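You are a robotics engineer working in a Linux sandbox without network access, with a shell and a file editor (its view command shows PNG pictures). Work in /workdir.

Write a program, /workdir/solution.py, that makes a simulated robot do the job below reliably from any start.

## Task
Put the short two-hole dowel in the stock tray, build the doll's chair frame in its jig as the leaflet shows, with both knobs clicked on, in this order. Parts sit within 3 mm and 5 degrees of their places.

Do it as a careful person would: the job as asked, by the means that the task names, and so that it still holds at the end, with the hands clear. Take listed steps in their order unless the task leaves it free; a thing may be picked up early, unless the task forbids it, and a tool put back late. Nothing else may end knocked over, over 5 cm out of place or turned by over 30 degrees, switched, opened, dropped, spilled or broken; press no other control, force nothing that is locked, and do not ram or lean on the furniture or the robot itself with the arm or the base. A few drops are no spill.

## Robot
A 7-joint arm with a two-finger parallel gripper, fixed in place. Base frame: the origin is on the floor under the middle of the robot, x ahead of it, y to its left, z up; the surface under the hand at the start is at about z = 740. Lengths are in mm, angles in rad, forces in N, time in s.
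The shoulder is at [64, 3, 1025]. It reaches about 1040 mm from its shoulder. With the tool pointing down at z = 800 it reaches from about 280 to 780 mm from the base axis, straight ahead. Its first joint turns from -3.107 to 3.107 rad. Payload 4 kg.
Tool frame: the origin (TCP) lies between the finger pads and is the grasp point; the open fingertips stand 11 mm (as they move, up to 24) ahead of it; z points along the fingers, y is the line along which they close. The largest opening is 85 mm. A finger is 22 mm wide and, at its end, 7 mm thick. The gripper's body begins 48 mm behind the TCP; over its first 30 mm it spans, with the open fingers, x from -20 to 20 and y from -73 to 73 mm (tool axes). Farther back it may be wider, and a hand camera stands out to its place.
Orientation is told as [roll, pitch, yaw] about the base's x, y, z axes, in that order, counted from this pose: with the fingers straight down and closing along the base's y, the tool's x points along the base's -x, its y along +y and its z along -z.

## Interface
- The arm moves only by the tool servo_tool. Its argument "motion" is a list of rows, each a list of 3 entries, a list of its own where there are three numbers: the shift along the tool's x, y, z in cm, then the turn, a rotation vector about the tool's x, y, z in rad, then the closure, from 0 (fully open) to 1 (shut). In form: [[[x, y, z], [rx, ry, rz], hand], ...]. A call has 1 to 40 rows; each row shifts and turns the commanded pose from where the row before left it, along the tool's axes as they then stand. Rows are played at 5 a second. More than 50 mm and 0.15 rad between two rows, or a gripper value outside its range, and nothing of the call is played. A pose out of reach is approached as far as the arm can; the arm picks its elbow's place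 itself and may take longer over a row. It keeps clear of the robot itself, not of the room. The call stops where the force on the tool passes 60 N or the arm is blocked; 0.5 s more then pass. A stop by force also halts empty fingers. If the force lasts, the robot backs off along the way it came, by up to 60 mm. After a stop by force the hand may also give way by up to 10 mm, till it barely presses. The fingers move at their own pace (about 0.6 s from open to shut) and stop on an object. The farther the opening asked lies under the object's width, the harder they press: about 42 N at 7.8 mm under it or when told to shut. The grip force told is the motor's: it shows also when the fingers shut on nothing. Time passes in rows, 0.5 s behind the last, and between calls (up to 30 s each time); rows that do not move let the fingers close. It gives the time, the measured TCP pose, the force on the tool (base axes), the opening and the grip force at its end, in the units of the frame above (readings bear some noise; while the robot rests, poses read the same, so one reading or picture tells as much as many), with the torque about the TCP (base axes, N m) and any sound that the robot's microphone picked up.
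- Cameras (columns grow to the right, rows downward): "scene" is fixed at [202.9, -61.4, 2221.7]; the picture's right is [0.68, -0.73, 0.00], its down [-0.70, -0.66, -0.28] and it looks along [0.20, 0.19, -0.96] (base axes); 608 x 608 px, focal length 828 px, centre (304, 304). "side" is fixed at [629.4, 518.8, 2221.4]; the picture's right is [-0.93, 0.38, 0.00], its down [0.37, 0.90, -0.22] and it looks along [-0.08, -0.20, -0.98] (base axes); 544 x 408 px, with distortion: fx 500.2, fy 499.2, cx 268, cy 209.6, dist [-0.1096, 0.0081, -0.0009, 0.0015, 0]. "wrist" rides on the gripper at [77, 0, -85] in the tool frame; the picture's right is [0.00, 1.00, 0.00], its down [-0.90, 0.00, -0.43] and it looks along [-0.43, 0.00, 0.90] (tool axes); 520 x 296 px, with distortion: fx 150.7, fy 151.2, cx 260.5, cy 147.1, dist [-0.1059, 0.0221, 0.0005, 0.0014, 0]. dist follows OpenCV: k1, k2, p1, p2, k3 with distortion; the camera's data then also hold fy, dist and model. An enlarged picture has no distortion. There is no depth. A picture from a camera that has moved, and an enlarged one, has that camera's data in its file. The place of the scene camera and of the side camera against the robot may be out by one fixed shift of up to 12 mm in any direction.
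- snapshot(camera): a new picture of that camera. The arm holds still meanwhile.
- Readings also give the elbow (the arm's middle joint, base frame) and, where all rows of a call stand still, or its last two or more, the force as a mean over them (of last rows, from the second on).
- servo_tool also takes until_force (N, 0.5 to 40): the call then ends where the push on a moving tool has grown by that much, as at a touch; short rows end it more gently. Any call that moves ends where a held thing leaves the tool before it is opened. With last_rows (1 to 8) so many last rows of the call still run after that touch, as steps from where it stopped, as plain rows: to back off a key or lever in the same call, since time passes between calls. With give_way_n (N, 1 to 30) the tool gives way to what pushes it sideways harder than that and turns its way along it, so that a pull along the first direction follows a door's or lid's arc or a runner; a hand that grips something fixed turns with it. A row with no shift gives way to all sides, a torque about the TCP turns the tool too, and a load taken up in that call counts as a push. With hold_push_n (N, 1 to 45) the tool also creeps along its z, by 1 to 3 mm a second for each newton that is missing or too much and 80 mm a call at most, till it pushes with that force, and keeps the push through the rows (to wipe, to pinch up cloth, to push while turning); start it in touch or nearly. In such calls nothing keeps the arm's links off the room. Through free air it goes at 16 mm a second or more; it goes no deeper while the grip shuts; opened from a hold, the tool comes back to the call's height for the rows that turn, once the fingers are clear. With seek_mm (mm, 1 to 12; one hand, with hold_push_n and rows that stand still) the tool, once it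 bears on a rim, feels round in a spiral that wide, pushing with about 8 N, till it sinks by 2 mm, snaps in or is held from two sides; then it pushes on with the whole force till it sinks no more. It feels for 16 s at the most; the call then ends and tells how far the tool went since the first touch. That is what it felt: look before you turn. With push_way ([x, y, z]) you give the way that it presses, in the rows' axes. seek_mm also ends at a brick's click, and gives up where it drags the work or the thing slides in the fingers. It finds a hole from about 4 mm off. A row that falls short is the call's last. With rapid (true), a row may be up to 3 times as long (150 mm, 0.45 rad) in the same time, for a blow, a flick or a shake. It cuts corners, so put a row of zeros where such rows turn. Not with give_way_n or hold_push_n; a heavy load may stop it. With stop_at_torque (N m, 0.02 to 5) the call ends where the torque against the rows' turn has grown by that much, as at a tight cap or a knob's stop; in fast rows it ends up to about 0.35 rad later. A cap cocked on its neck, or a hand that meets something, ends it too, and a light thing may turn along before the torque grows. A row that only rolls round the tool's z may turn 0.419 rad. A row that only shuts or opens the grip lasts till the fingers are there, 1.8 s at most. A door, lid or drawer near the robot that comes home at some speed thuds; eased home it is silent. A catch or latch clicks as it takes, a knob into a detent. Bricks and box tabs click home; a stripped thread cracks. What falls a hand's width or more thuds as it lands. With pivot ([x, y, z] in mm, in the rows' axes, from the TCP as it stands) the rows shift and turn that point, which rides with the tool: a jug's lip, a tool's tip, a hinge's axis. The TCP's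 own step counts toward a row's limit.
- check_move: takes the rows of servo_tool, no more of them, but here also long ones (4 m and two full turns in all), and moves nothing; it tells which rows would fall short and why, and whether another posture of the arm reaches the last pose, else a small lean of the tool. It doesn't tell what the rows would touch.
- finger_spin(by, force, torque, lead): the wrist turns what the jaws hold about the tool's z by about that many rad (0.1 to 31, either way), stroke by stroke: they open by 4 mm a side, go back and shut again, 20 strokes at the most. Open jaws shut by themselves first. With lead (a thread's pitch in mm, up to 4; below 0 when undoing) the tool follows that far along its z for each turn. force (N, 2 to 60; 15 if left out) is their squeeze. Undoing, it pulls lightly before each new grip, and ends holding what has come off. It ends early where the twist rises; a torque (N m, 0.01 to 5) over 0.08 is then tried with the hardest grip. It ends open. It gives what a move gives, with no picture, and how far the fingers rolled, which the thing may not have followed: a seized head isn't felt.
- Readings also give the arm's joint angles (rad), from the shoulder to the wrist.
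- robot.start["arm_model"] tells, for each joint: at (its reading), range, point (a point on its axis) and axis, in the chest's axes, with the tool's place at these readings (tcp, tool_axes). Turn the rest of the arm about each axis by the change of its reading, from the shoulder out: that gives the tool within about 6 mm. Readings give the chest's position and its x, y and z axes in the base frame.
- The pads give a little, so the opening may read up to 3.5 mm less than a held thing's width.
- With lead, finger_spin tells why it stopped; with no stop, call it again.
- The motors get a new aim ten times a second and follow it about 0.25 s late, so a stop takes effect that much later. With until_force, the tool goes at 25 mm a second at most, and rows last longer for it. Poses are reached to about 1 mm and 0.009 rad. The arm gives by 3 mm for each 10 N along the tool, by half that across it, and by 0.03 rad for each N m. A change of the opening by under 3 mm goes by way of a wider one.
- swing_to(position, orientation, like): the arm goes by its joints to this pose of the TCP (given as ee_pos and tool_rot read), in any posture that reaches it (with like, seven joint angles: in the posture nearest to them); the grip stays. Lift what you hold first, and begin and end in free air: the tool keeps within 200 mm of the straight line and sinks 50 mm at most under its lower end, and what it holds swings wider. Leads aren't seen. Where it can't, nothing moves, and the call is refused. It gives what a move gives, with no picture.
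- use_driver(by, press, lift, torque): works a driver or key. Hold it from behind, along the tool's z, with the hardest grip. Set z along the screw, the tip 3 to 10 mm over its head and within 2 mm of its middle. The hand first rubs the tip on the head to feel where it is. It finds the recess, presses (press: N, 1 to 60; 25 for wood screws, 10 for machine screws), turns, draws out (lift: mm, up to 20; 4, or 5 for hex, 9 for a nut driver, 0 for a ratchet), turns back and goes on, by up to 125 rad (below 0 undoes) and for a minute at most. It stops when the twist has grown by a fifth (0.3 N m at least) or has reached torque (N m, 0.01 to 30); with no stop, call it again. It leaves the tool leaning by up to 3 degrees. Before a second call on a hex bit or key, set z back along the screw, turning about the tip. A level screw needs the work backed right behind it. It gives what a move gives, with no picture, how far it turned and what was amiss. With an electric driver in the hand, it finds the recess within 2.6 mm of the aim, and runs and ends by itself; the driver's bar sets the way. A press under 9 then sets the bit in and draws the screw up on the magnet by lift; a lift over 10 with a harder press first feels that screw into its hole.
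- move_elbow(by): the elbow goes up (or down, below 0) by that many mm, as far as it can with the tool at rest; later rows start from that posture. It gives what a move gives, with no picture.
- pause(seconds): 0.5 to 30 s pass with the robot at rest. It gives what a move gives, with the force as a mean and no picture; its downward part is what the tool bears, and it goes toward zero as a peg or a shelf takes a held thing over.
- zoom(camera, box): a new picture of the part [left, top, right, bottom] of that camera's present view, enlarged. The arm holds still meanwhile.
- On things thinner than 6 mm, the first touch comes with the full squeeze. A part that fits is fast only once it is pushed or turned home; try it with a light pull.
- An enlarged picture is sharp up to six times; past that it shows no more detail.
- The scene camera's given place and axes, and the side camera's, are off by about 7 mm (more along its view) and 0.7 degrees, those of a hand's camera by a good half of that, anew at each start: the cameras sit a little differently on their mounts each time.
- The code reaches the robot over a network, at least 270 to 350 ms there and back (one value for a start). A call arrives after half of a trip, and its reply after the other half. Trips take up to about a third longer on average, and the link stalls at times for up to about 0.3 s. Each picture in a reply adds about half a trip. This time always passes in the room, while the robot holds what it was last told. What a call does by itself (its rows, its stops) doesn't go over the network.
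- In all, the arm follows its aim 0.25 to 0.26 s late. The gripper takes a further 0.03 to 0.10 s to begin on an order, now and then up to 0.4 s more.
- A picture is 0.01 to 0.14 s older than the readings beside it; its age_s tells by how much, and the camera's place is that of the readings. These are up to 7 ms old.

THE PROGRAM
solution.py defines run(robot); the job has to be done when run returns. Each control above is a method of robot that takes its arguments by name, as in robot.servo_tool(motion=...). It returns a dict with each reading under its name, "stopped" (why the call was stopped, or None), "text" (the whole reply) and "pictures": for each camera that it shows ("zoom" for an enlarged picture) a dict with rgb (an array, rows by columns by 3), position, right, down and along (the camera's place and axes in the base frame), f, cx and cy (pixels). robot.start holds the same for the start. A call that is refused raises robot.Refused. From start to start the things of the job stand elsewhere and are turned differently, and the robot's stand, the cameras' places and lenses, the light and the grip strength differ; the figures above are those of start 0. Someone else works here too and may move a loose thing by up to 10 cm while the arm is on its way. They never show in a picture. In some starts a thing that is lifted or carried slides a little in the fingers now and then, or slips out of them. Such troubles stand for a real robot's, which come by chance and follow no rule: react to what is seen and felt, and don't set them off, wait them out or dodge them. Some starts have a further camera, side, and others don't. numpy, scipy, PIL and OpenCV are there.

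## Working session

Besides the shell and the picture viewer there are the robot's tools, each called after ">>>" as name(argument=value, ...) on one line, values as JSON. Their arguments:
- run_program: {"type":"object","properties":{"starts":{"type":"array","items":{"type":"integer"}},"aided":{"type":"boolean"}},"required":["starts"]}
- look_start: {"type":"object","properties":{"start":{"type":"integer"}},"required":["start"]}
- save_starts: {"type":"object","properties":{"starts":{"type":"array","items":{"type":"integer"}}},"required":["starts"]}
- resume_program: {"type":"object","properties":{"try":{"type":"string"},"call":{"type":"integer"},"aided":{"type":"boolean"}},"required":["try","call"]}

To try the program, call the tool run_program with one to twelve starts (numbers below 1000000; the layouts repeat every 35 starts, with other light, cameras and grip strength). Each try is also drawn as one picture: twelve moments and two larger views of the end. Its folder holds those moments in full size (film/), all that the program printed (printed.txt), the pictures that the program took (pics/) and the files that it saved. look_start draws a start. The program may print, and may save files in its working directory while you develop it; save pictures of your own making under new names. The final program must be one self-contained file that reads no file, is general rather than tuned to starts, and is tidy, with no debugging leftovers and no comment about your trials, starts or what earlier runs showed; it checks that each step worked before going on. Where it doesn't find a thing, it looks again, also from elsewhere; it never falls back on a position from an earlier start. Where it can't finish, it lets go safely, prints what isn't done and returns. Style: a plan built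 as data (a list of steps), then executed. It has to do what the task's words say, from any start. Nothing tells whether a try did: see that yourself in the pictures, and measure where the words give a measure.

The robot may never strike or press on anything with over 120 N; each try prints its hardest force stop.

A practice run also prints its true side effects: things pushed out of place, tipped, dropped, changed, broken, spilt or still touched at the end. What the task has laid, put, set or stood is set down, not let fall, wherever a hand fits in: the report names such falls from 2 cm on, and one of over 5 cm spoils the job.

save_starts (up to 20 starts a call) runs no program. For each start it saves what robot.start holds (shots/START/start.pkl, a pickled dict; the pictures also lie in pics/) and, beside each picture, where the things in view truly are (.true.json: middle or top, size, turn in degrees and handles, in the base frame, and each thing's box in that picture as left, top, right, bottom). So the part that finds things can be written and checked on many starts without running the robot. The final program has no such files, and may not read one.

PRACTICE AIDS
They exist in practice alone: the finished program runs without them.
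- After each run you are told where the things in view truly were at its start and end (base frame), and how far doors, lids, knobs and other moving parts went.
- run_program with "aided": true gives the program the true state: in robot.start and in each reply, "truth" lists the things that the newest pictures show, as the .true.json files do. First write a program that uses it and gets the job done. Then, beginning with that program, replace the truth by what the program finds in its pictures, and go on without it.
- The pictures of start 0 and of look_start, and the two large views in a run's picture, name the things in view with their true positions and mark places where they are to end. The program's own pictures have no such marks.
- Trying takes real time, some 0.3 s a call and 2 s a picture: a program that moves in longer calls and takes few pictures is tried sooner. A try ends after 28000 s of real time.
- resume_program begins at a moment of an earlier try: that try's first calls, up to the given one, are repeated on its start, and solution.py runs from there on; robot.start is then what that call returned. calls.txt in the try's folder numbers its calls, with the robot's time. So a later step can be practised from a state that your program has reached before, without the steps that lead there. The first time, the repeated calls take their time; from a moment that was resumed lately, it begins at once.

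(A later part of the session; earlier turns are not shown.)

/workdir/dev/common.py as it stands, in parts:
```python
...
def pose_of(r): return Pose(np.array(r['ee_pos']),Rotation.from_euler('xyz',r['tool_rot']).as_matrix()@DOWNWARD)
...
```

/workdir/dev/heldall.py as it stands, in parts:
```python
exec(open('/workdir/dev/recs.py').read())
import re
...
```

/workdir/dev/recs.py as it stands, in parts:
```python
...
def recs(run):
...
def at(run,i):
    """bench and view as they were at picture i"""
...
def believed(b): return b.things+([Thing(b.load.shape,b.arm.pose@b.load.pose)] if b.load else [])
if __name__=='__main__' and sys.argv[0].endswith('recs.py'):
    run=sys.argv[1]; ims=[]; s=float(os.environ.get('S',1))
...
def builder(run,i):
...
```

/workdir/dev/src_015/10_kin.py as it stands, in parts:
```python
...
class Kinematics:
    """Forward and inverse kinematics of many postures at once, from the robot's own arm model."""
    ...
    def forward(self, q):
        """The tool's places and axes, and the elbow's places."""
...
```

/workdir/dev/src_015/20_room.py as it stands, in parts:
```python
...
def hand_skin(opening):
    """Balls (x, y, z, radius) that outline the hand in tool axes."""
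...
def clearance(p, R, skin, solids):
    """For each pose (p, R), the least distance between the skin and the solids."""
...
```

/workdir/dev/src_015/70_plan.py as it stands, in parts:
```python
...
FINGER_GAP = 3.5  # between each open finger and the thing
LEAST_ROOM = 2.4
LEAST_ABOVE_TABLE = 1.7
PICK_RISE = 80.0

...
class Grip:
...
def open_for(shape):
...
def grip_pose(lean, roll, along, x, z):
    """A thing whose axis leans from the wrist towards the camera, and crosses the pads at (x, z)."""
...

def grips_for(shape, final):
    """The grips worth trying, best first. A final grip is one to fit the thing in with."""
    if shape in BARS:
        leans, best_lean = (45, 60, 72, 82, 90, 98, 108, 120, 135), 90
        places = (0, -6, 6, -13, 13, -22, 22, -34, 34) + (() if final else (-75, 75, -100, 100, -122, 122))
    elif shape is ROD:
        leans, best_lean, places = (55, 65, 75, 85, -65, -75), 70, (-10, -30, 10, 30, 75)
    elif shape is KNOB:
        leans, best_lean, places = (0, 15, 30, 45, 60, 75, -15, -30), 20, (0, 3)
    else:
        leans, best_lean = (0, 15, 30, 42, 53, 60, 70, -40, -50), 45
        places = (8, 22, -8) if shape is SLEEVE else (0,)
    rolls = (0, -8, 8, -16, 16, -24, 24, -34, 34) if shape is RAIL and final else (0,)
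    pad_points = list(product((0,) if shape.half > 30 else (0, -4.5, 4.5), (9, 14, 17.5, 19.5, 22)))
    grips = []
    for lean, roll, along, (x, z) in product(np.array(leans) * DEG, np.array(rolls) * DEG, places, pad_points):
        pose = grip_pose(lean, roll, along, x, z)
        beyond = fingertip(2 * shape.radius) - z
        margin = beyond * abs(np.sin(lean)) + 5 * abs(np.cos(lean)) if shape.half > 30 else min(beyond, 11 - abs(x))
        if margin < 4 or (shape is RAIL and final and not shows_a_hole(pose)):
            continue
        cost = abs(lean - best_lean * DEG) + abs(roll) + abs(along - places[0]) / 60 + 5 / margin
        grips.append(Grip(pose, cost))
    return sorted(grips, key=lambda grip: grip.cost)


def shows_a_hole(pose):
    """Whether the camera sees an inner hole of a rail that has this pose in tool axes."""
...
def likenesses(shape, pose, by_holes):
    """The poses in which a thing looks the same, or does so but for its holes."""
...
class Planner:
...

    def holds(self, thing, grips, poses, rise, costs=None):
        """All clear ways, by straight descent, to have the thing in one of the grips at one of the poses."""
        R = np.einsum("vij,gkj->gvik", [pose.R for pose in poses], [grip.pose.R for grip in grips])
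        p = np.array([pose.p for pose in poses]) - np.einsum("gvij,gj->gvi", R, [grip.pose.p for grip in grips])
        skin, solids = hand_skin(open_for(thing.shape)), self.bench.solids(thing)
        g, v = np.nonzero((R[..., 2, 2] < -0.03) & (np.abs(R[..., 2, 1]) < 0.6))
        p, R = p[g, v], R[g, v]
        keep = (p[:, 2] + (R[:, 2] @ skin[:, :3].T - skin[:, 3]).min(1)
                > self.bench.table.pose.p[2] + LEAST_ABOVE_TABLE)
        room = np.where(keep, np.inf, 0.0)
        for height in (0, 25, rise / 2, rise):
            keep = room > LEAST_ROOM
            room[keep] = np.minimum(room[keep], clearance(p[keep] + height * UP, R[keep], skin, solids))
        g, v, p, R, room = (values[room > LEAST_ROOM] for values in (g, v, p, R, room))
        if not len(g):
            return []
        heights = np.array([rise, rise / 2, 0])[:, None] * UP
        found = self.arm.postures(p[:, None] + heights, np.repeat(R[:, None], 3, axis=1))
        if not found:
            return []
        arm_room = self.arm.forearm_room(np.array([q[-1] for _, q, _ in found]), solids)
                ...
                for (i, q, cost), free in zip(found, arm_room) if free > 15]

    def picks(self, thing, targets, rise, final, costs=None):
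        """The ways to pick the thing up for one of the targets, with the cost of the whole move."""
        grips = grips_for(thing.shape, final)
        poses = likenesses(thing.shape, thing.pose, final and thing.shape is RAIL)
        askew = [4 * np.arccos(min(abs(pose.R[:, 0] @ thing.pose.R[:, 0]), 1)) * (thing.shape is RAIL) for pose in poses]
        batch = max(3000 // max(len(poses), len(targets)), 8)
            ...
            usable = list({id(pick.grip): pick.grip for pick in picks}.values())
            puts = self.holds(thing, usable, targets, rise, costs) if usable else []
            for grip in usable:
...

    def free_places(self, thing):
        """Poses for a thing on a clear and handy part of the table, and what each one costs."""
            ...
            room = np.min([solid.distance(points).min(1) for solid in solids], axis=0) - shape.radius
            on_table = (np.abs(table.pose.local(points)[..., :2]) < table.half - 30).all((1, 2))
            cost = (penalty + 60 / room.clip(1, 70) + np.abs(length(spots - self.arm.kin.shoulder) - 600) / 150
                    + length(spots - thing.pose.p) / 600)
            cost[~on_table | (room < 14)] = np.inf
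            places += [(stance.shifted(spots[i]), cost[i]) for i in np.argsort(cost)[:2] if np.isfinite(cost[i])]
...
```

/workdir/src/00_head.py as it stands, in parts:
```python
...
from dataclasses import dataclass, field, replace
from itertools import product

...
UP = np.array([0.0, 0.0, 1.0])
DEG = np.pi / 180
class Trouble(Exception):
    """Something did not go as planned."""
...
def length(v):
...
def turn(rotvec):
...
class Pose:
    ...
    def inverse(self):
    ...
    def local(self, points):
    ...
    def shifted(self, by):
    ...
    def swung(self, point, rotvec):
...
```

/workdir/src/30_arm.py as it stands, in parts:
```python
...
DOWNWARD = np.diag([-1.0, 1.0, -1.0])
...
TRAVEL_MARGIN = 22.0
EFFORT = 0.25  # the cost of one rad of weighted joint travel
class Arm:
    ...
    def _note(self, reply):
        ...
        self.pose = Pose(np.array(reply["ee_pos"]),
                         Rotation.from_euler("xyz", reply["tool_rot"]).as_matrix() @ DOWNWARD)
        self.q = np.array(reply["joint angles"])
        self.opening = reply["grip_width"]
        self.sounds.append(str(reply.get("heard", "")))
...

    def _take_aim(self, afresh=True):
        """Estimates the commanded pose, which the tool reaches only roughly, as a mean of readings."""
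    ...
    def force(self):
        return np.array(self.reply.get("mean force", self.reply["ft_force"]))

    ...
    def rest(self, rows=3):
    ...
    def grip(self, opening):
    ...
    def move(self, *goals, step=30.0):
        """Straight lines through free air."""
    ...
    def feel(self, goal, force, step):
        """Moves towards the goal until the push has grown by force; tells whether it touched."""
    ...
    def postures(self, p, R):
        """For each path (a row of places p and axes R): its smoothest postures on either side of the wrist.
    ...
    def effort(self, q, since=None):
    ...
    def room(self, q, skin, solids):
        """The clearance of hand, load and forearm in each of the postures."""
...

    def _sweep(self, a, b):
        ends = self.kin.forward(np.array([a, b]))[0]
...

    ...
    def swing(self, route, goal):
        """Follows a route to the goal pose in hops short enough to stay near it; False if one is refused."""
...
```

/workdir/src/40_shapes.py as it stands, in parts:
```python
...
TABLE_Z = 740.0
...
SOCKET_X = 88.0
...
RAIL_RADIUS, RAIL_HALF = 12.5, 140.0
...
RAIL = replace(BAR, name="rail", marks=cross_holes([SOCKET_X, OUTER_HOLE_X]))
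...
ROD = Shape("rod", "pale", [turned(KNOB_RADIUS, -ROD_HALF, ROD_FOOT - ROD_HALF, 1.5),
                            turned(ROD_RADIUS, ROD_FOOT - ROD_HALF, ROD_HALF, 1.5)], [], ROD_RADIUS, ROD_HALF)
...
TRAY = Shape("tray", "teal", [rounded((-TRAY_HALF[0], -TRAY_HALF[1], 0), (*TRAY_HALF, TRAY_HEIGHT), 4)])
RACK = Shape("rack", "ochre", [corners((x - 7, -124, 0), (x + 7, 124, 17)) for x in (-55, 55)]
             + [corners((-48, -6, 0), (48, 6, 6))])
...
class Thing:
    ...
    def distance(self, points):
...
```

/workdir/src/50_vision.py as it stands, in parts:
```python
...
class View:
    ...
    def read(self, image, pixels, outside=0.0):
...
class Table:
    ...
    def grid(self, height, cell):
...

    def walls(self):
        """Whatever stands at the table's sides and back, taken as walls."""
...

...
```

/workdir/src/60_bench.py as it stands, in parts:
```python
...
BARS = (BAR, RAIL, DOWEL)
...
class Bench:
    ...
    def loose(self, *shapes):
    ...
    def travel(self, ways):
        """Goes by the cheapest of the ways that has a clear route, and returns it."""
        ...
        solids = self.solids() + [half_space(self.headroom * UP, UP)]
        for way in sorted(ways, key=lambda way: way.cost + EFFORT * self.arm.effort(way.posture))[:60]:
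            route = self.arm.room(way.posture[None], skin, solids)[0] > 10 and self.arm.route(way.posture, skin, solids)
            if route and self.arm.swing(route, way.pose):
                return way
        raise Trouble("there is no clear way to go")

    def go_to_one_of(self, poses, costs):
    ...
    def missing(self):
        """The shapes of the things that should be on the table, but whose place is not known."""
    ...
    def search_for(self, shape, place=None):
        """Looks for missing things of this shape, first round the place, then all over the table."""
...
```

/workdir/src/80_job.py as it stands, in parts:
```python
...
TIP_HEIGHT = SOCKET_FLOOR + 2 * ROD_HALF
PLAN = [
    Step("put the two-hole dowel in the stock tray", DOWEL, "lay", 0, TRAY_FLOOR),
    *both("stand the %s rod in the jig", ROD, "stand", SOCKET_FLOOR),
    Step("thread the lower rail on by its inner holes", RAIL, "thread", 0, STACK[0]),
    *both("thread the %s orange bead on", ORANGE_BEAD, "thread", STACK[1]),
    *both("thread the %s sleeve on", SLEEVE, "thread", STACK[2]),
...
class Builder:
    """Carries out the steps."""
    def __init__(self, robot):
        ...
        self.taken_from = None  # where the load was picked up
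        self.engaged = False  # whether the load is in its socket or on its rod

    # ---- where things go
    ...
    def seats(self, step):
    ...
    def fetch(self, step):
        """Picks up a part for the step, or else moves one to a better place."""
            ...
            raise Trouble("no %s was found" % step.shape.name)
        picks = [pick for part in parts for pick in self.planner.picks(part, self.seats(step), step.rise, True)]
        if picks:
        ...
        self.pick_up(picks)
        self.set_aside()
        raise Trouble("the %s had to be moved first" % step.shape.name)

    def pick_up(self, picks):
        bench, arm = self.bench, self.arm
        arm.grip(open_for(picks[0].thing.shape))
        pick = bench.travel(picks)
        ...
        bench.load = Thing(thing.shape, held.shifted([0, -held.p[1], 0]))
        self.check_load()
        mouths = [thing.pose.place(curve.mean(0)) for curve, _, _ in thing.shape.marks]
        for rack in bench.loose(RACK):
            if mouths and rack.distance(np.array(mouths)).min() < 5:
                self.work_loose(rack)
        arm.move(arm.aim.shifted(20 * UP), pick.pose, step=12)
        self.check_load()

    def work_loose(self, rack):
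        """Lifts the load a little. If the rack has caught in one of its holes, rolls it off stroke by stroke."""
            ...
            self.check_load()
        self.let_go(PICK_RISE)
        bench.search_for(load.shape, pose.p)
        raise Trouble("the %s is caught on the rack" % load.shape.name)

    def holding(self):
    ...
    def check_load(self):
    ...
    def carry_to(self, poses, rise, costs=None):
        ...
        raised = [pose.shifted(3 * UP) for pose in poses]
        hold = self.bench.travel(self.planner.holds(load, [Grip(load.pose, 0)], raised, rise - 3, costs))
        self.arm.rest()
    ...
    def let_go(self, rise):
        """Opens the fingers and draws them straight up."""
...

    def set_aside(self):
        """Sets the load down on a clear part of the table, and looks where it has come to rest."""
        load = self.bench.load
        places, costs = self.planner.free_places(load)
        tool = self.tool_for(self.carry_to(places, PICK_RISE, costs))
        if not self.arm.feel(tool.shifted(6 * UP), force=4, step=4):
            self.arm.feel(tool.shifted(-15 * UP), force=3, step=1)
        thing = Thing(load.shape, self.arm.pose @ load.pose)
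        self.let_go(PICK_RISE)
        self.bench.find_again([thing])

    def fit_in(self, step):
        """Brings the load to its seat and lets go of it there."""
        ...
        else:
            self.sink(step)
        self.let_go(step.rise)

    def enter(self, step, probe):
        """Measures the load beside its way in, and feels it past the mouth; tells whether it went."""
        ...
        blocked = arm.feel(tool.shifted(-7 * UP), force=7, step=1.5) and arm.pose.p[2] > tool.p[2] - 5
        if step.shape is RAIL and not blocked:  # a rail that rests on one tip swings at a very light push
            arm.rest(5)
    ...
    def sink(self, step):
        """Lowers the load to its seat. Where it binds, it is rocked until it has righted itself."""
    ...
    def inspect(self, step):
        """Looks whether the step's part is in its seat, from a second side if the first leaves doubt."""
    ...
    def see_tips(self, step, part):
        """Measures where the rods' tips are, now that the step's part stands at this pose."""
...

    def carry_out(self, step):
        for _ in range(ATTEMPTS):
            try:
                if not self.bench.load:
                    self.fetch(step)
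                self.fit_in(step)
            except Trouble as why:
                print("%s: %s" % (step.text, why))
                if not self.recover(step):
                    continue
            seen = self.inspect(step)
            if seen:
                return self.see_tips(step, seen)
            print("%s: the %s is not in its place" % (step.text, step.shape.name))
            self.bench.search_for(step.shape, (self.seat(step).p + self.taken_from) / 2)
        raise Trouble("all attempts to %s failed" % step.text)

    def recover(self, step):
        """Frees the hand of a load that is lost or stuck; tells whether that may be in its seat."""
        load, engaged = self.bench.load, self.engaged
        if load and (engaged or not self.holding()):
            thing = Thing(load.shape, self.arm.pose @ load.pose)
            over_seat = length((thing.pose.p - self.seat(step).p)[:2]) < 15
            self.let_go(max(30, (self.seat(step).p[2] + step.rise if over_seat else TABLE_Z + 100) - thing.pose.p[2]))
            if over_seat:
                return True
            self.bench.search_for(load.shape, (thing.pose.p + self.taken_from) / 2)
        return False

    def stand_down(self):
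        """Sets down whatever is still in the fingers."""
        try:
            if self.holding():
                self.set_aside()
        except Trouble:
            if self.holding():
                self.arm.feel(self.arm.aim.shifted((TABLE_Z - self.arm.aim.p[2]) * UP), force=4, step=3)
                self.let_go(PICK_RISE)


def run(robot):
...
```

```bash
cd /workdir && python - <<'E'
p='src/30_arm.py'; s=open(p).read()
s=s.replace('''    def _sweep(self, a, b):''','''    def edge_away(self, skin, solids):
        """Shifts the hand out of a tight spot, on a straight line that brings it close to nothing else."""
        steps = np.arange(-60, 61, 20)
        shifts = np.array(list(product(steps, steps, (0, 30, 60))))
        p = self.aim.p + shifts[:, None] * np.linspace(0, 1, 5)[:, None]
        R = np.broadcast_to(self.aim.R, (*p.shape, 3))
        rooms = np.array([clearance(p.reshape(-1, 3), R.reshape(-1, 3, 3), skin, [solid]).reshape(p.shape[:2])
                          for solid in solids])
        safe = (rooms.min(2) >= np.minimum(rooms[..., 0] - 0.5, 8)).all(0)
        gain = np.minimum(rooms[..., -1], TRAVEL_MARGIN + 5).min(0) - length(shifts) / 10
        options = [index for index, _, _ in self.postures(p, R) if safe[index]]
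        if options:
            self.move(self.aim.shifted(shifts[max(options, key=gain.__getitem__)]), step=12)

    def _sweep(self, a, b):''')
open(p,'w').write(s)

p='src/60_bench.py'; s=open(p).read()
s=s.replace('''        for way in sorted(ways, key=lambda way: way.cost + EFFORT * self.arm.effort(way.posture))[:60]:
            route = self.arm.room(way.posture[None], skin, solids)[0] > 10 and self.arm.route(way.posture, skin, solids)
            if route and self.arm.swing(route, way.pose):
                return way
        raise Trouble("there is no clear way to go")
''','''        if self.arm.room(self.arm.q[None], skin, solids)[0] < 10:
            self.arm.edge_away(skin, solids)
        ways = sorted(ways, key=lambda way: way.cost + EFFORT * self.arm.effort(way.posture))
        for way in islice((way for way in ways if self.arm.room(way.posture[None], skin, solids)[0] > 10), 40):
            route = self.arm.route(way.posture, skin, solids)
            if route and self.arm.swing(route, way.pose):
                return way
        raise Trouble("there is no clear way to go")
''')
open(p,'w').write(s)
p='src/00_head.py'; s=open(p).read()
s=s.replace("from itertools import product","from itertools import islice, product")
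open(p,'w').write(s)

p='src/70_plan.py'; s=open(p).read()
s=s.replace('''def grips_for(shape, final):
    """The grips worth trying, best first. A final grip is one to fit the thing in with."""
    if shape in BARS:
        leans, best_lean = (45, 60, 72, 82, 90, 98, 108, 120, 135), 90
        places = (0, -6, 6, -13, 13, -22, 22, -34, 34) + (() if final else (-75, 75, -100, 100, -122, 122))''','''def grips_for(shape, purpose):
    """The grips worth trying, best first, to "fit" a thing in, to "move" it or to "drag" it."""
    final = purpose == "fit"
    if shape in BARS:
        leans, best_lean = (45, 60, 72, 82, 90, 98, 108, 120, 135), 90
        places = (75, -75, 100, -100, 115, -115, 128, -128) if purpose == "drag" else (
            0, -6, 6, -13, 13, -22, 22, -34, 34)''')
s=s.replace('''    def holds(self, thing, grips, poses, rise, costs=None):
        """All clear ways, by straight descent, to have the thing in one of the grips at one of the poses."""''','''    def holds(self, thing, grips, poses, rise, costs=None, play=0.0):
        """All clear ways, by straight descent, to have the thing in one of the grips at one of the poses.

        play is an angle by which the hand must be free to swing there.
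        """''')
s=s.replace('''        g, v = np.nonzero((R[..., 2, 2] < -0.03)''','''        skin[:, 3] += play * length(skin[:, :3])
        g, v = np.nonzero((R[..., 2, 2] < -0.03)''')
s=s.replace('''    def picks(self, thing, targets, rise, final, costs=None):
        """The ways to pick the thing up for one of the targets, with the cost of the whole move."""
        grips = grips_for(thing.shape, final)
        poses = likenesses(thing.shape, thing.pose, final and thing.shape is RAIL)
''','''    def picks(self, thing, purpose, targets, rise, costs=None):
        """The ways to pick the thing up for one of the targets, with the cost of the whole move."""
        grips, by_holes = grips_for(thing.shape, purpose), thing.shape is RAIL and purpose == "fit"
        poses = likenesses(thing.shape, thing.pose, by_holes)
        play = 0.07 if by_holes else 0.02 * (purpose == "fit")
''')
s=s.replace("puts = self.holds(thing, usable, targets, rise, costs) if usable else []","puts = self.holds(thing, usable, targets, rise, costs, play) if usable else []")
s=s.replace('''    def free_places(self, thing):''','''    def drag(self, bar):
        """A shift along the table that brings a hemmed-in bar's middle into the clear, and the grips for it."""
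        solids, along = self.bench.solids(bar), np.linspace(0, 1, 12)[:, None]
        shifts = Table(Pose(np.zeros(3), self.bench.table.pose.R), np.array([160, 160])).grid(0, 8).reshape(-1, 3)

        def rooms(points):
            return np.array([solid.distance(points).min(-1) for solid in solids]) - RAIL_RADIUS

        axis = bar.pose.place(np.linspace(-RAIL_HALF, RAIL_HALF, 21)[:, None] * UP)
        passing = rooms(axis + (shifts[:, None] * along)[:, :, None])
        safe = (passing.min(2) >= np.minimum(passing[..., 0] - 0.5, 5)).all(0)
        safe &= self.bench.table.carries(bar.pose.p + shifts, 50)
        gain = np.minimum(rooms(axis[8:13] + shifts[:, None]).min(0), 28) - length(shifts) / 25
        picks = self.holds(bar, grips_for(bar.shape, "drag"), likenesses(bar.shape, bar.pose, False), PICK_RISE)
        picks = sorted(picks, key=lambda pick: pick.cost + pick.grip.cost)[:40]
        skin = hand_skin(open_for(bar.shape))
        for shift in shifts[safe][np.argsort(-gain[safe])][:20]:
            paths = [(pick.tool.p + shift * along, np.tile(pick.tool.R, (len(along), 1, 1))) for pick in picks]
            clear = [pick for pick, (p, R) in zip(picks, paths) if clearance(p, R, skin, solids).min() > LEAST_ROOM]
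            if clear:
                return shift, clear
        return None, []

    def free_places(self, thing):''')
s=s.replace('''            on_table = (np.abs(table.pose.local(points)[..., :2]) < table.half - 30).all((1, 2))
''','')
s=s.replace("cost[~on_table | (room < 14)] = np.inf","cost[~table.carries(points, 30).all(1) | (room < 14)] = np.inf")
open(p,'w').write(s)

p='src/50_vision.py'; s=open(p).read()
s=s.replace('''    def walls(self):''','''    def carries(self, points, margin):
        return (np.abs(self.pose.local(points)[..., :2]) < self.half - margin).all(-1)

    def walls(self):''')
open(p,'w').write(s)

p='src/80_job.py'; s=open(p).read()
a=s.index("        picks = [pick for part in parts for pick in self.planner.picks(part, self.seats(step)")
b=s.index("        bench, arm = self.bench, self.arm\n        arm.grip(open_for(picks[0]")
s=s[:a]+'''        picks = [pick for part in parts for pick in self.planner.picks(part, "fit", self.seats(step), step.rise)]
        if picks:
            return self.pick_up(picks)
        if not any(self.relocate(part) for part in parts):
            bench.find_again(parts)
            raise Trouble("the %s cannot be gripped where it lies" % step.shape.name)
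        raise Trouble("the %s had to be moved first" % step.shape.name)

    def relocate(self, part):
        """Carries a part to a better place, or drags a bar there by its end; tells whether it could."""
        places, costs = self.planner.free_places(part)
        picks = self.planner.picks(part, "move", places, PICK_RISE, costs)
        if picks:
            self.pick_up(picks)
            self.set_aside()
        elif part.shape in BARS:
            shift, picks = self.planner.drag(part)
            if picks:
                self.take_hold(picks)
                self.arm.feel(self.arm.aim.shifted(shift + 0.5 * UP), force=6, step=3)
                self.leave_on_table()
        return bool(picks)

    def pick_up(self, picks):
        pick = self.take_hold(picks)
        mouths = [pick.thing.pose.place(curve.mean(0)) for curve, _, _ in pick.thing.shape.marks]
        for rack in self.bench.loose(RACK):
            if mouths and rack.distance(np.array(mouths)).min() < 5:
                self.work_loose(rack)
        self.arm.move(self.arm.aim.shifted(20 * UP), pick.pose, step=12)
        self.check_load()

    def take_hold(self, picks):
        """Grips a thing in one of these ways, and returns that way."""
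'''+s[b:]
s=s.replace('''        self.check_load()
        mouths = [thing.pose.place(curve.mean(0)) for curve, _, _ in thing.shape.marks]
        for rack in bench.loose(RACK):
            if mouths and rack.distance(np.array(mouths)).min() < 5:
                self.work_loose(rack)
        arm.move(arm.aim.shifted(20 * UP), pick.pose, step=12)
        self.check_load()
''','''        self.check_load()
        return pick
''')
s=s.replace('''        self.let_go(PICK_RISE)
        bench.search_for(load.shape, pose.p)
        raise Trouble("the %s is caught''','''        self.leave_on_table()
        raise Trouble("the %s is caught''')
s=s.replace('''    def set_aside(self):
        """Sets the load down on a clear part of the table, and looks where it has come to rest."""
        load = self.bench.load
        places, costs = self.planner.free_places(load)
''','''    def leave_on_table(self):
        """Lets go of the load, and looks where it has come to rest."""
        thing = Thing(self.bench.load.shape, self.arm.pose @ self.bench.load.pose)
        self.let_go(PICK_RISE)
        self.bench.find_again([thing])

    def set_aside(self):
        """Sets the load down on a clear part of the table."""
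        places, costs = self.planner.free_places(self.bench.load)
''')
s=s.replace('''        thing = Thing(load.shape, self.arm.pose @ load.pose)
        self.let_go(PICK_RISE)
        self.bench.find_again([thing])

    def fit_in''','''        self.leave_on_table()

    def fit_in''')
s=s.replace('''            self.set_aside()
            raise Trouble("the %s did not go in, and was set aside" % step.shape.name)
''','''            self.awkward = self.bench.load
            raise Trouble("the %s did not go in" % step.shape.name)
''')
s=s.replace('''            self.sink(step)
        self.let_go(step.rise)
''','''            self.sink(step)
        self.delivered = True
        self.let_go(step.rise)
''')
s=s.replace("if step.shape is RAIL and not blocked:  # a rail that rests on one tip swings at a very light push","if step.shape in BARS and not blocked:  # a bar that rests on one end swings at a very light push")
a=s.index("    def carry_out(self, step):"); b=s.index("    def stand_down")
s=s[:a]+'''    def carry_out(self, step):
        for _ in range(ATTEMPTS):
            try:
                return self.attempt(step)
            except Trouble as why:
                print("%s: %s" % (step.text, why))
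        raise Trouble("all attempts to %s failed" % step.text)

    def attempt(self, step):
        if self.bench.load:
            self.recover(step)
        if not self.delivered:
            if not self.bench.load:
                self.fetch(step)
            self.fit_in(step)
        seen = self.inspect(step)
        self.delivered = False
        if not seen:
            self.look_for_lost(step, self.seat(step).p)
            raise Trouble("the %s was not in its place" % step.shape.name)
        self.see_tips(step, seen)

    def recover(self, step):
        """Frees the hand of a load that is lost or stuck, or that has been tried twice in this grip."""
        load = self.bench.load
        if self.engaged or not self.holding():
            place, seat = self.arm.pose.place(load.pose.p), self.seat(step).p
            self.delivered = length((place - seat)[:2]) < 15
            self.let_go(max(30, (seat[2] + step.rise if self.delivered else TABLE_Z + 100) - place[2]))
            if not self.delivered:
                self.look_for_lost(step, place)
        elif load is self.awkward:
            self.set_aside()
            self.look_for_lost(step, self.taken_from)
        self.awkward = load

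    def look_for_lost(self, step, place):
        """Looks for a part that went astray between its pick and the place, and for the tray it was bound for."""
        self.bench.search_for(step.shape, (place + self.taken_from) / 2)
        if step.how == "lay":
            self.bench.find_again(self.bench.loose(TRAY))

'''+s[b:]
s=s.replace('''        self.engaged = False  # whether the load is in its socket or on its rod
''','''        self.awkward = None  # a load that has given trouble before
        self.engaged = False  # whether the load is in its socket or on its rod
        self.delivered = False  # whether the step's part has been let go at its seat
''')
open(p,'w').write(s)
E
cat > dev/dry.py <<'E'
"""kinematic dry run: python dev/dry.py RUN... (env SEED to shuffle things)"""
exec(open('/workdir/dev/recs.py').read())
class Sim:
    class Refused(Exception): pass
    def __init__(s,st,r): s.start=st; s.r=dict(r); s.kin=Kinematics(st); s.q=np.array(r['joint angles']); s.P=pose_of(r); s.w=85; s.B=None; s.n=0
    def rep(s,stop=None):
        return {'ee_pos':s.P.p,'tool_rot':Rotation.from_matrix(s.P.R@DOWNWARD).as_euler('xyz'),'joint angles':s.q,'grip_width':s.w,'ft_force':[0,0,0],'stopped':stop,'heard':'snap'}
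    def ik(s,P):
        q=s.q.copy()
        for _ in range(12):
            Q=q+np.vstack([np.zeros(7),1e-4*np.eye(7)]); p,R,_e=s.kin.forward(Q)
            E=np.hstack([P.p-p,200*Rotation.from_matrix(P.R@R.transpose(0,2,1)).as_rotvec()]); 
            if length(E[0])<.2: s.q=q; return True
            J=(E[0]-E[1:]).T/1e-4; q=q+J.T@np.linalg.solve(J@J.T+25*np.eye(6),E[0]); q=np.clip(q,s.kin.limits[:,0],s.kin.limits[:,1])
        return False
    def servo_tool(s,motion,until_force=None):
        b=s.B.bench
        for sh,sw,c in motion:
            P=s.P@Pose(10*np.array(sh,float),turn(sw))
            if until_force and b.load and P.p[2]<s.P.p[2]-.5:
                L=P@b.load.pose; low=min(L.place(h)[:,2].min() for h in b.load.shape.hulls)
                if low<(s.floor if s.B.engaged else b.table.pose.p[2])-.5: return s.rep('touch')
            if not s.ik(P): print('   SHORT',P.p); return s.rep('short')
            s.P=P; s.w=max(85*(1-c),s.hw if c>1-s.hw/85 else 0)
        return s.rep()
    def swing_to(s,position,like,orientation):
        s.q=np.array(like); s.P=pose_of({'ee_pos':position,'tool_rot':orientation}); s.ik(s.P); s.n+=1; return s.rep()
def desc(h):
    G=h.grip.pose;return f"lean {np.degrees(np.arctan2(G.axis[0],-G.axis[2])):.0f} roll {np.degrees(np.arcsin(G.R[1,0])):.0f} p{G.p.round()} tilt {np.degrees(np.arccos(-h.tool.R[2,2])):.0f} yroll {np.degrees(np.arcsin(h.tool.R[2,1])):.0f} cost {h.cost:.1f}"
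def dry(run,seed=0,verbose=False):
    st,R,_=recs(run); i=11; b0,_v=at(run,i); rng=np.random.default_rng(seed)
    sim=Sim(st,R[10][0]); B=Builder(sim); sim.B=B; b=B.bench; sim.hw=0
    b.things,b.table,b.jig,b.headroom=b0.things,b0.table,b0.jig,795; b.eye.mount=b0.eye.mount; b.arm._note(sim.rep()); b.arm._take_aim()
    b.confirm=lambda t:None; b.seen_in_place=lambda t,*a:t.pose; b.search_for=lambda *a:None; b.tell_bars_apart=lambda:None; B.work_loose=lambda r:print('   work loose')
    def find_again(ts):
        for t in ts:
            if t not in b.things: b.things.append(t); print('   left at',b.table.pose.local(t.pose.p).round())
    b.find_again=find_again
    def see(step,part):
        for sd in (-1,1): B.tips[sd]=b.jig.pose.place((sd*SOCKET_X,0,TIP_HEIGHT))
    B.see_tips=see; B.measure_load=lambda:None
    th=B.take_hold
    def take(picks):
        sim.hw=2*picks[0].thing.shape.radius; p=th(picks)
        b.load.pose=Pose(rng.normal(0,.4,3),np.eye(3))@b.load.pose.swung(b.load.pose.p,rng.normal(0,.01,3))
        if verbose or p.cost>7: print('  ',p.thing.shape.name,len(picks),desc(p))
        return p
    B.take_hold=take
    ea=b.arm.edge_away
    def edge(sk,so):
        p=b.arm.aim.p; r=b.arm.room(b.arm.q[None],sk,so); ea(sk,so); print('   edge',b.load and b.load.shape.name,r,(b.arm.aim.p-p).round(),b.arm.room(b.arm.q[None],sk,so))
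    b.arm.edge_away=edge
    print(run,[s.name for s in b.missing()]); t0=time.time()
    try:
        for s in PLAN:
            sim.floor=b.table.pose.p[2]+s.foot; B.carry_out(s)
    except Trouble as e: print('  FAILED',e)
    print('   cpu %.0f swings %d'%(time.time()-t0,sim.n),flush=True); return B
if __name__=='__main__' and sys.argv[0].endswith('dry.py'):
    ATTEMPTS=4
    for run in sys.argv[1:]: dry(run,int(os.environ.get('SEED',0)),os.environ.get('V'))
E
export OMP_NUM_THREADS=1; (V=1 python dev/dry.py 020_start16 020_start20 > /tmp/d1.txt 2>&1 &  V=1 python dev/dry.py 020_start29 016_start2 > /tmp/d2.txt 2>&1; wait); cat /tmp/d1.txt /tmp/d2.txt
```

```text
020_start16 []
   dowel 20 lean 90 roll 0 p[ 6.  0. 14.] tilt 0 yroll 0 cost 3.2
   left at [-400.  -40.   12.]
put the two-hole dowel in the stock tray: the dowel had to be moved first
   dowel 3 lean 90 roll 0 p[ 0.  0. 14.] tilt 0 yroll 0 cost 1.7
   left at [-400.  -40.   12.]
put the two-hole dowel in the stock tray: the dowel had to be moved first
   dowel 3 lean 90 roll 0 p[ 0.  0. 14.] tilt 0 yroll 0 cost 1.7
   left at [-400.  -40.   12.]
put the two-hole dowel in the stock tray: the dowel had to be moved first
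   dowel 3 lean 90 roll 0 p[ 0.  0. 14.] tilt 0 yroll 0 cost 1.7
   left at [-400.  -40.   12.]
put the two-hole dowel in the stock tray: the dowel had to be moved first
  FAILED all attempts to put the two-hole dowel in the stock tray failed
   cpu 28 swings 9
020_start20 []
   dowel 3925 lean 82 roll 0 p[ 0.  0. 14.] tilt 12 yroll 10 cost 4.8
   work loose
   left at [-275.   57.   12.]
put the two-hole dowel in the stock tray: the dowel had to be moved first
   dowel 20 lean 90 roll 0 p[ 0.  0. 14.] tilt 0 yroll 0 cost 3.1
   left at [-275.   57.   12.]
put the two-hole dowel in the stock tray: the dowel had to be moved first
   dowel 20 lean 90 roll 0 p[ 0.  0. 14.] tilt 0 yroll 0 cost 3.1
   left at [-275.   57.   12.]
put the two-hole dowel in the stock tray: the dowel had to be moved first
   dowel 20 lean 90 roll 0 p[ 0.  0. 14.] tilt 0 yroll 0 cost 3.1
   left at [-275.   57.   12.]
put the two-hole dowel in the stock tray: the dowel had to be moved first
  FAILED all attempts to put the two-hole dowel in the stock tray failed
   cpu 96 swings 9
/workdir/dev/dry.py:29: RuntimeWarning: invalid value encountered in arccos
  G=h.grip.pose;return f"lean {np.degrees(np.arctan2(G.axis[0],-G.axis[2])):.0f} roll {np.degrees(np.arcsin(G.R[1,0])):.0f} p{G.p.round()} tilt {np.degrees(np.arccos(-h.tool.R[2,2])):.0f} yroll {np.degrees(np.arcsin(h.tool.R[2,1])):.0f} cost {h.cost:.1f}"
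020_start29 []
   dowel 894 lean 90 roll 0 p[-6.  0. 14.] tilt 5 yroll 0 cost 4.1
   edge dowel [-4.62] [-40.  20.  30.] [37.75]
   left at [-425. -140.   12.]
put the two-hole dowel in the stock tray: the dowel had to be moved first
   dowel 4 lean 90 roll 0 p[ 0.  0. 14.] tilt nan yroll 0 cost 2.7
   left at [-425. -140.   12.]
put the two-hole dowel in the stock tray: the dowel had to be moved first
   dowel 4 lean 90 roll 0 p[ 0.  0. 14.] tilt nan yroll 0 cost 2.7
   left at [-425. -140.   12.]
put the two-hole dowel in the stock tray: the dowel had to be moved first
   dowel 4 lean 90 roll 0 p[ 0.  0. 14.] tilt nan yroll 0 cost 2.7
   left at [-425. -140.   12.]
put the two-hole dowel in the stock tray: the dowel had to be moved first
  FAILED all attempts to put the two-hole dowel in the stock tray failed
   cpu 51 swings 10
016_start2 []
   dowel 480 lean 90 roll 0 p[-34.   0.  14.] tilt 0 yroll 0 cost 5.2
   left at [-298. -180.   12.]
put the two-hole dowel in the stock tray: the dowel had to be moved first
   dowel 580 lean 90 roll 0 p[ 0.  0. 14.] tilt 0 yroll 0 cost 3.9
   left at [-298. -180.   12.]
put the two-hole dowel in the stock tray: the dowel had to be moved first
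   dowel 580 lean 90 roll 0 p[ 0.  0. 14.] tilt 0 yroll 0 cost 3.9
   left at [-298. -180.   12.]
put the two-hole dowel in the stock tray: the dowel had to be moved first
   dowel 580 lean 90 roll 0 p[ 0.  0. 14.] tilt nan yroll 0 cost 3.9
   left at [-298. -180.   12.]
put the two-hole dowel in the stock tray: the dowel had to be moved first
  FAILED all attempts to put the two-hole dowel in the stock tray failed
   cpu 108 swings 9
```

```bash
cd /workdir && python - <<'E'
p='src/70_plan.py'; s=open(p).read()
s=s.replace('''    def holds(self, thing, grips, poses, rise, costs=None, play=0.0):
        """All clear ways, by straight descent, to have the thing in one of the grips at one of the poses.

        play is an angle by which the hand must be free to swing there.
        """''','''    def holds(self, thing, grips, poses, rise, costs=None, least=LEAST_ROOM):
        """All clear ways, by straight descent, to have the thing in one of the grips at one of the poses."""''')
s=s.replace('''        skin[:, 3] += play * length(skin[:, :3])
''','')
s=s.replace("keep = room > LEAST_ROOM\n","keep = room > least\n").replace("(values[room > LEAST_ROOM] for","(values[room > least] for")
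s=s.replace('''        play = 0.07 if by_holes else 0.02 * (purpose == "fit")
''','''        least = ROOM_TO_ROCK if by_holes else LEAST_ROOM
''').replace("rise, costs, play)","rise, costs, least)")
s=s.replace("LEAST_ROOM = 2.4\n","LEAST_ROOM = 2.4\nROOM_TO_ROCK = 10.0  # round the hand, where a rail is threaded\n")
open(p,'w').write(s)
p='src/80_job.py'; s=open(p).read()
s=s.replace('''        hold = self.bench.travel(self.planner.holds(load, [Grip(load.pose, 0)], raised, rise - 3, costs))''','''        hold = self.bench.travel(self.planner.holds(load, [Grip(load.pose, 0)], raised, rise - 3, costs, LEAST_ROOM / 2))''')
open(p,'w').write(s)
E
sed -i 's/np.arccos(-h.tool.R\[2,2\])/np.arccos(min(1,-h.tool.R[2,2]))/' dev/dry.py
export OMP_NUM_THREADS=1; (V=1 python dev/dry.py 020_start16 020_start20 > /tmp/d1.txt 2>&1 &  V=1 python dev/dry.py 020_start29 016_start2 > /tmp/d2.txt 2>&1; wait); cat /tmp/d1.txt /tmp/d2.txt
```

```text
020_start16 []
   dowel 664 lean 90 roll 0 p[ 6.  0. 14.] tilt 0 yroll 0 cost 5.4
   rod 286 lean 85 roll 0 p[10.  0.  8.] tilt 5 yroll 0 cost 2.4
   rod 146 lean 85 roll 0 p[10.  0. 19.] tilt 5 yroll 0 cost 3.9
   rail 204 lean 90 roll 0 p[ 0.  0. 14.] tilt 0 yroll 0 cost 3.6
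   left at [-400.  -40.   12.]
thread the lower rail on by its inner holes: the rail had to be moved first
   rail 40 lean 72 roll 0 p[-122.    0.   59.] tilt 18 yroll 0 cost 0.3
   left at [  31. -159.   13.]
thread the lower rail on by its inner holes: the rail had to be moved first
   rail 3 lean 90 roll 0 p[ 0.  0. 14.] tilt 0 yroll 0 cost 1.7
   left at [-400.  -40.   12.]
thread the lower rail on by its inner holes: the rail had to be moved first
   rail 462 lean 82 roll 0 p[ 0.  0. 14.] tilt 8 yroll 0 cost 3.8
   left at [ 195. -110.   12.]
thread the lower rail on by its inner holes: the rail had to be moved first
  FAILED all attempts to thread the lower rail on by its inner holes failed
   cpu 93 swings 31
020_start20 []
   dowel 2472 lean 60 roll 0 p[ 0.  0. 20.] tilt 29 yroll 0 cost 5.1
   work loose
   rod 418 lean 75 roll 0 p[10.  0. 11.] tilt 15 yroll 0 cost 2.2
   rod 174 lean 75 roll 0 p[10.  0. 17.] tilt 18 yroll -10 cost 3.9
   rail 694 lean 82 roll 0 p[ 0.  0. 14.] tilt 8 yroll 0 cost 5.3
   left at [-275.   57.   12.]
thread the lower rail on by its inner holes: the rail had to be moved first
   rail 812 lean 90 roll 0 p[-34.   0.  14.] tilt 4 yroll 0 cost 4.0
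   work loose
   left at [180. -83.  12.]
thread the lower rail on by its inner holes: the rail had to be moved first
   rail 20 lean 90 roll 0 p[ 0.  0. 14.] tilt 0 yroll 0 cost 3.1
   left at [-275.   57.   12.]
thread the lower rail on by its inner holes: the rail had to be moved first
   rail 20 lean 90 roll 0 p[ 0.  0. 14.] tilt 0 yroll 0 cost 3.1
   left at [180. -83.  12.]
thread the lower rail on by its inner holes: the rail had to be moved first
  FAILED all attempts to thread the lower rail on by its inner holes failed
   cpu 159 swings 34
020_start29 []
   dowel 882 lean 90 roll 0 p[-6.  0. 14.] tilt 5 yroll 0 cost 5.4
   edge dowel [-4.62] [-40.  20.  30.] [37.75]
   rod 184 lean 75 roll 0 p[10.  0. 11.] tilt 18 yroll -10 cost 2.5
   rod 68 lean 85 roll 0 p[10.  0. 19.] tilt 5 yroll 0 cost 3.8
   rail 2175 lean 90 roll 0 p[ 0.  0. 14.] tilt 0 yroll 0 cost 3.9
   left at [-425. -140.   12.]
thread the lower rail on by its inner holes: the rail had to be moved first
   rail 4 lean 90 roll 0 p[ 0.  0. 14.] tilt 0 yroll 0 cost 2.7
   left at [-425. -140.   12.]
thread the lower rail on by its inner holes: the rail had to be moved first
   rail 4 lean 90 roll 0 p[ 0.  0. 14.] tilt 0 yroll 0 cost 2.7
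   left at [-425. -140.   12.]
thread the lower rail on by its inner holes: the rail had to be moved first
   rail 4 lean 90 roll 0 p[ 0.  0. 14.] tilt 0 yroll 0 cost 2.7
   left at [-425. -140.   12.]
thread the lower rail on by its inner holes: the rail had to be moved first
  FAILED all attempts to thread the lower rail on by its inner holes failed
   cpu 122 swings 31
016_start2 []
   dowel 396 lean 90 roll 0 p[-34.   0.  14.] tilt 0 yroll 0 cost 4.5
   rod 56 lean 85 roll 0 p[10.  0. 17.] tilt 21 yroll -20 cost 3.4
   rod 22 lean 85 roll 0 p[10.  0. 19.] tilt 11 yroll -10 cost 4.4
   rail 2679 lean 90 roll 0 p[ 0.  0. 14.] tilt 0 yroll 0 cost 5.3
   left at [-298. -180.   12.]
thread the lower rail on by its inner holes: the rail had to be moved first
   rail 12 lean 135 roll 0 p[24.  0. 44.] tilt 45 yroll 0 cost 9.4
   left at [-368.  135.   12.]
thread the lower rail on by its inner holes: the rail had to be moved first
   rail 580 lean 90 roll 0 p[ 0.  0. 14.] tilt 0 yroll 0 cost 3.9
   left at [-298. -180.   12.]
thread the lower rail on by its inner holes: the rail had to be moved first
   rail 124 lean 120 roll 0 p[29.  0. 34.] tilt 30 yroll 0 cost 5.3
   left at [-368.  135.   12.]
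thread the lower rail on by its inner holes: the rail had to be moved first
  FAILED all attempts to thread the lower rail on by its inner holes failed
   cpu 155 swings 33
```

```bash
cd /workdir && for r in 1 3 5 6; do grep -A12 "> fetch  thread the .* rail" runs/015_start$r/log.txt | grep "< travel Hold" | cut -c1-150; done; cat > /tmp/t.py <<'E'
exec(open('/workdir/dev/recs.py').read())
B=builder('020_start16',35); b=B.bench; st=PLAN[3]
rods=[s for t in b.things if t.shape is ROD for s in t.solids()]
seat=B.seat(st); sk=hand_skin(32)
for lean in (45,60,72,82,90,98,108,120,135):
  row=[]
  for roll in (0,16,24,34):
    for along in (-34,-22,-13,0,13,22,34):
        G=grip_pose(lean*DEG,roll*DEG,along,0,14)
        T=min((s@G.inverse() for s in B.seats(st)),key=lambda T:T.R[2,2])
        h=np.linspace(0,204,20)[:,None]*UP
        r=clearance(T.p+h,np.tile(T.R,(20,1,1)),sk,rods).min()
        row.append('%3.0f%s'%(r,' ' if shows_a_hole(G) else 'x'))
    row.append('|')
  print('%3d'%lean,''.join(row))
E
python /tmp/t.py
```

```text
 345.4 #124        < travel Hold(lean 98 roll 16 p[ 0.   0.  19.5] tilt 18 yroll 16 cost 4.1 q[-0.2  0.9  0.   1.2 -0.3  1.   2.4]) 
 818.8 #316        < travel Hold(lean 108 roll -16 p[0. 0. 9.] tilt 23 yroll -14 cost 2.6 q[ 0.1  1.1  0.   0.7  0.3  1.  -1.4]) 
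 356.5 #127        < travel Hold(lean 98 roll 16 p[ 0.   0.  19.5] tilt 17 yroll 15 cost 4.1 q[-0.1  0.8  0.   1.4 -0.3  0.9  2.3]) 
 978.2 #375        < travel Hold(lean 90 roll -16 p[0. 0. 9.] tilt 16 yroll -16 cost 2.1 q[ 0.   1.1  0.   0.7 -0.1  1.1 -1.2]) 
 341.0 #123        < travel Hold(lean 90 roll 16 p[ 6.   0.  19.5] tilt 16 yroll 16 cost 5.0 q[ 0.2  0.7  0.   1.6  0.2  1.1 -1. ]) 
 398.0 #140        < travel Hold(lean 90 roll -16 p[ 6.   0.  19.5] tilt 17 yroll -17 cost 5.0 q[ 0.3  1.   0.   0.8 -0.2  1.  -1. ]) 
 939.9 #374        < travel Hold(lean 82 roll 0 p[ 0.   0.  17.5] tilt 10 yroll 7 cost 1.9 q[ 0.2  0.6  0.   1.8 -0.   0.9 -0.9]) 
 361.3 #127        < travel Hold(lean 98 roll 16 p[ 0.   0.  19.5] tilt 18 yroll 17 cost 4.5 q[ 0.3  0.8  0.   1.2  0.3  1.2 -1.1]) 
 921.8 #344        < travel Hold(lean 108 roll 0 p[ 0.   0.  17.5] tilt 18 yroll -1 cost 2.1 q[ 0.5  1.1  0.   0.7  0.3  1.2 -1.4]) 
 45 -44 -44 -44 -41 -28 -19  -9 |-17 -19 -22 -21 -15  -9  -7 | -8x -8 -10  -9  -6  -5  -7 | -5x -6  -0  -6  -4  -8  -5 |
 60 -24x-36x-39 -44 -43 -47 -35 | -7x -6x -7 -11 -16 -16 -14 | -6x -4x -3   3  -6  -5  -7 |  1x  4x  7  13   5  -1  -7 |
 72  -9x -8x -8x-16 -26 -35 -47 | -6x -4x -5x -6  -1  -6 -11 | -2x -0x  1x  3   4   5  -4 | 13x 15x 17x 19  23  15   4 |
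 82  -2x -3x -9x -6 -10 -17 -19 |  3x -1x -8x -6  -4  -4  -6 | 13x  9x  6x  6   7   7   8 | 25x 24x 25x 26  27  28  17 |
 90  -3x  2x -4x -4  -7  -8 -14 |  2x  5x  3x  0  -7  -7  -6 | 15x 17x 16x 13  11  10  11 | 26x 32x 32x 32  32  32  26 |
 98 -19x -7x -3x -3  -4  -3  -7 |  0x -0x  1x  7   6   1  -1 | 12x 12x 12x 19  21  16  14 | 17x 26x 27x 31  39  38  32 |
108 -47x-35x-26 -14  -3  -4  -4 |-11x -6x -3  -3   6  10   9 | -4x  5x  8   7  14  21  25 |  4x 15x 20  19  24  30  31 |
120 -35x-47 -43 -44 -39 -36 -24 |-14x-16 -16 -11  -7  -4   1 | -7  -5  -6   1  -1   4  11 | -7  -1   5  10   9  13  21 |
135 -16 -19 -28 -41 -44 -44 -44 | -7  -9 -15 -21 -22 -19 -17 | -7  -5  -6  -9 -10  -8  -7 | -5  -8  -4  -6  -2  -6   0 |
```

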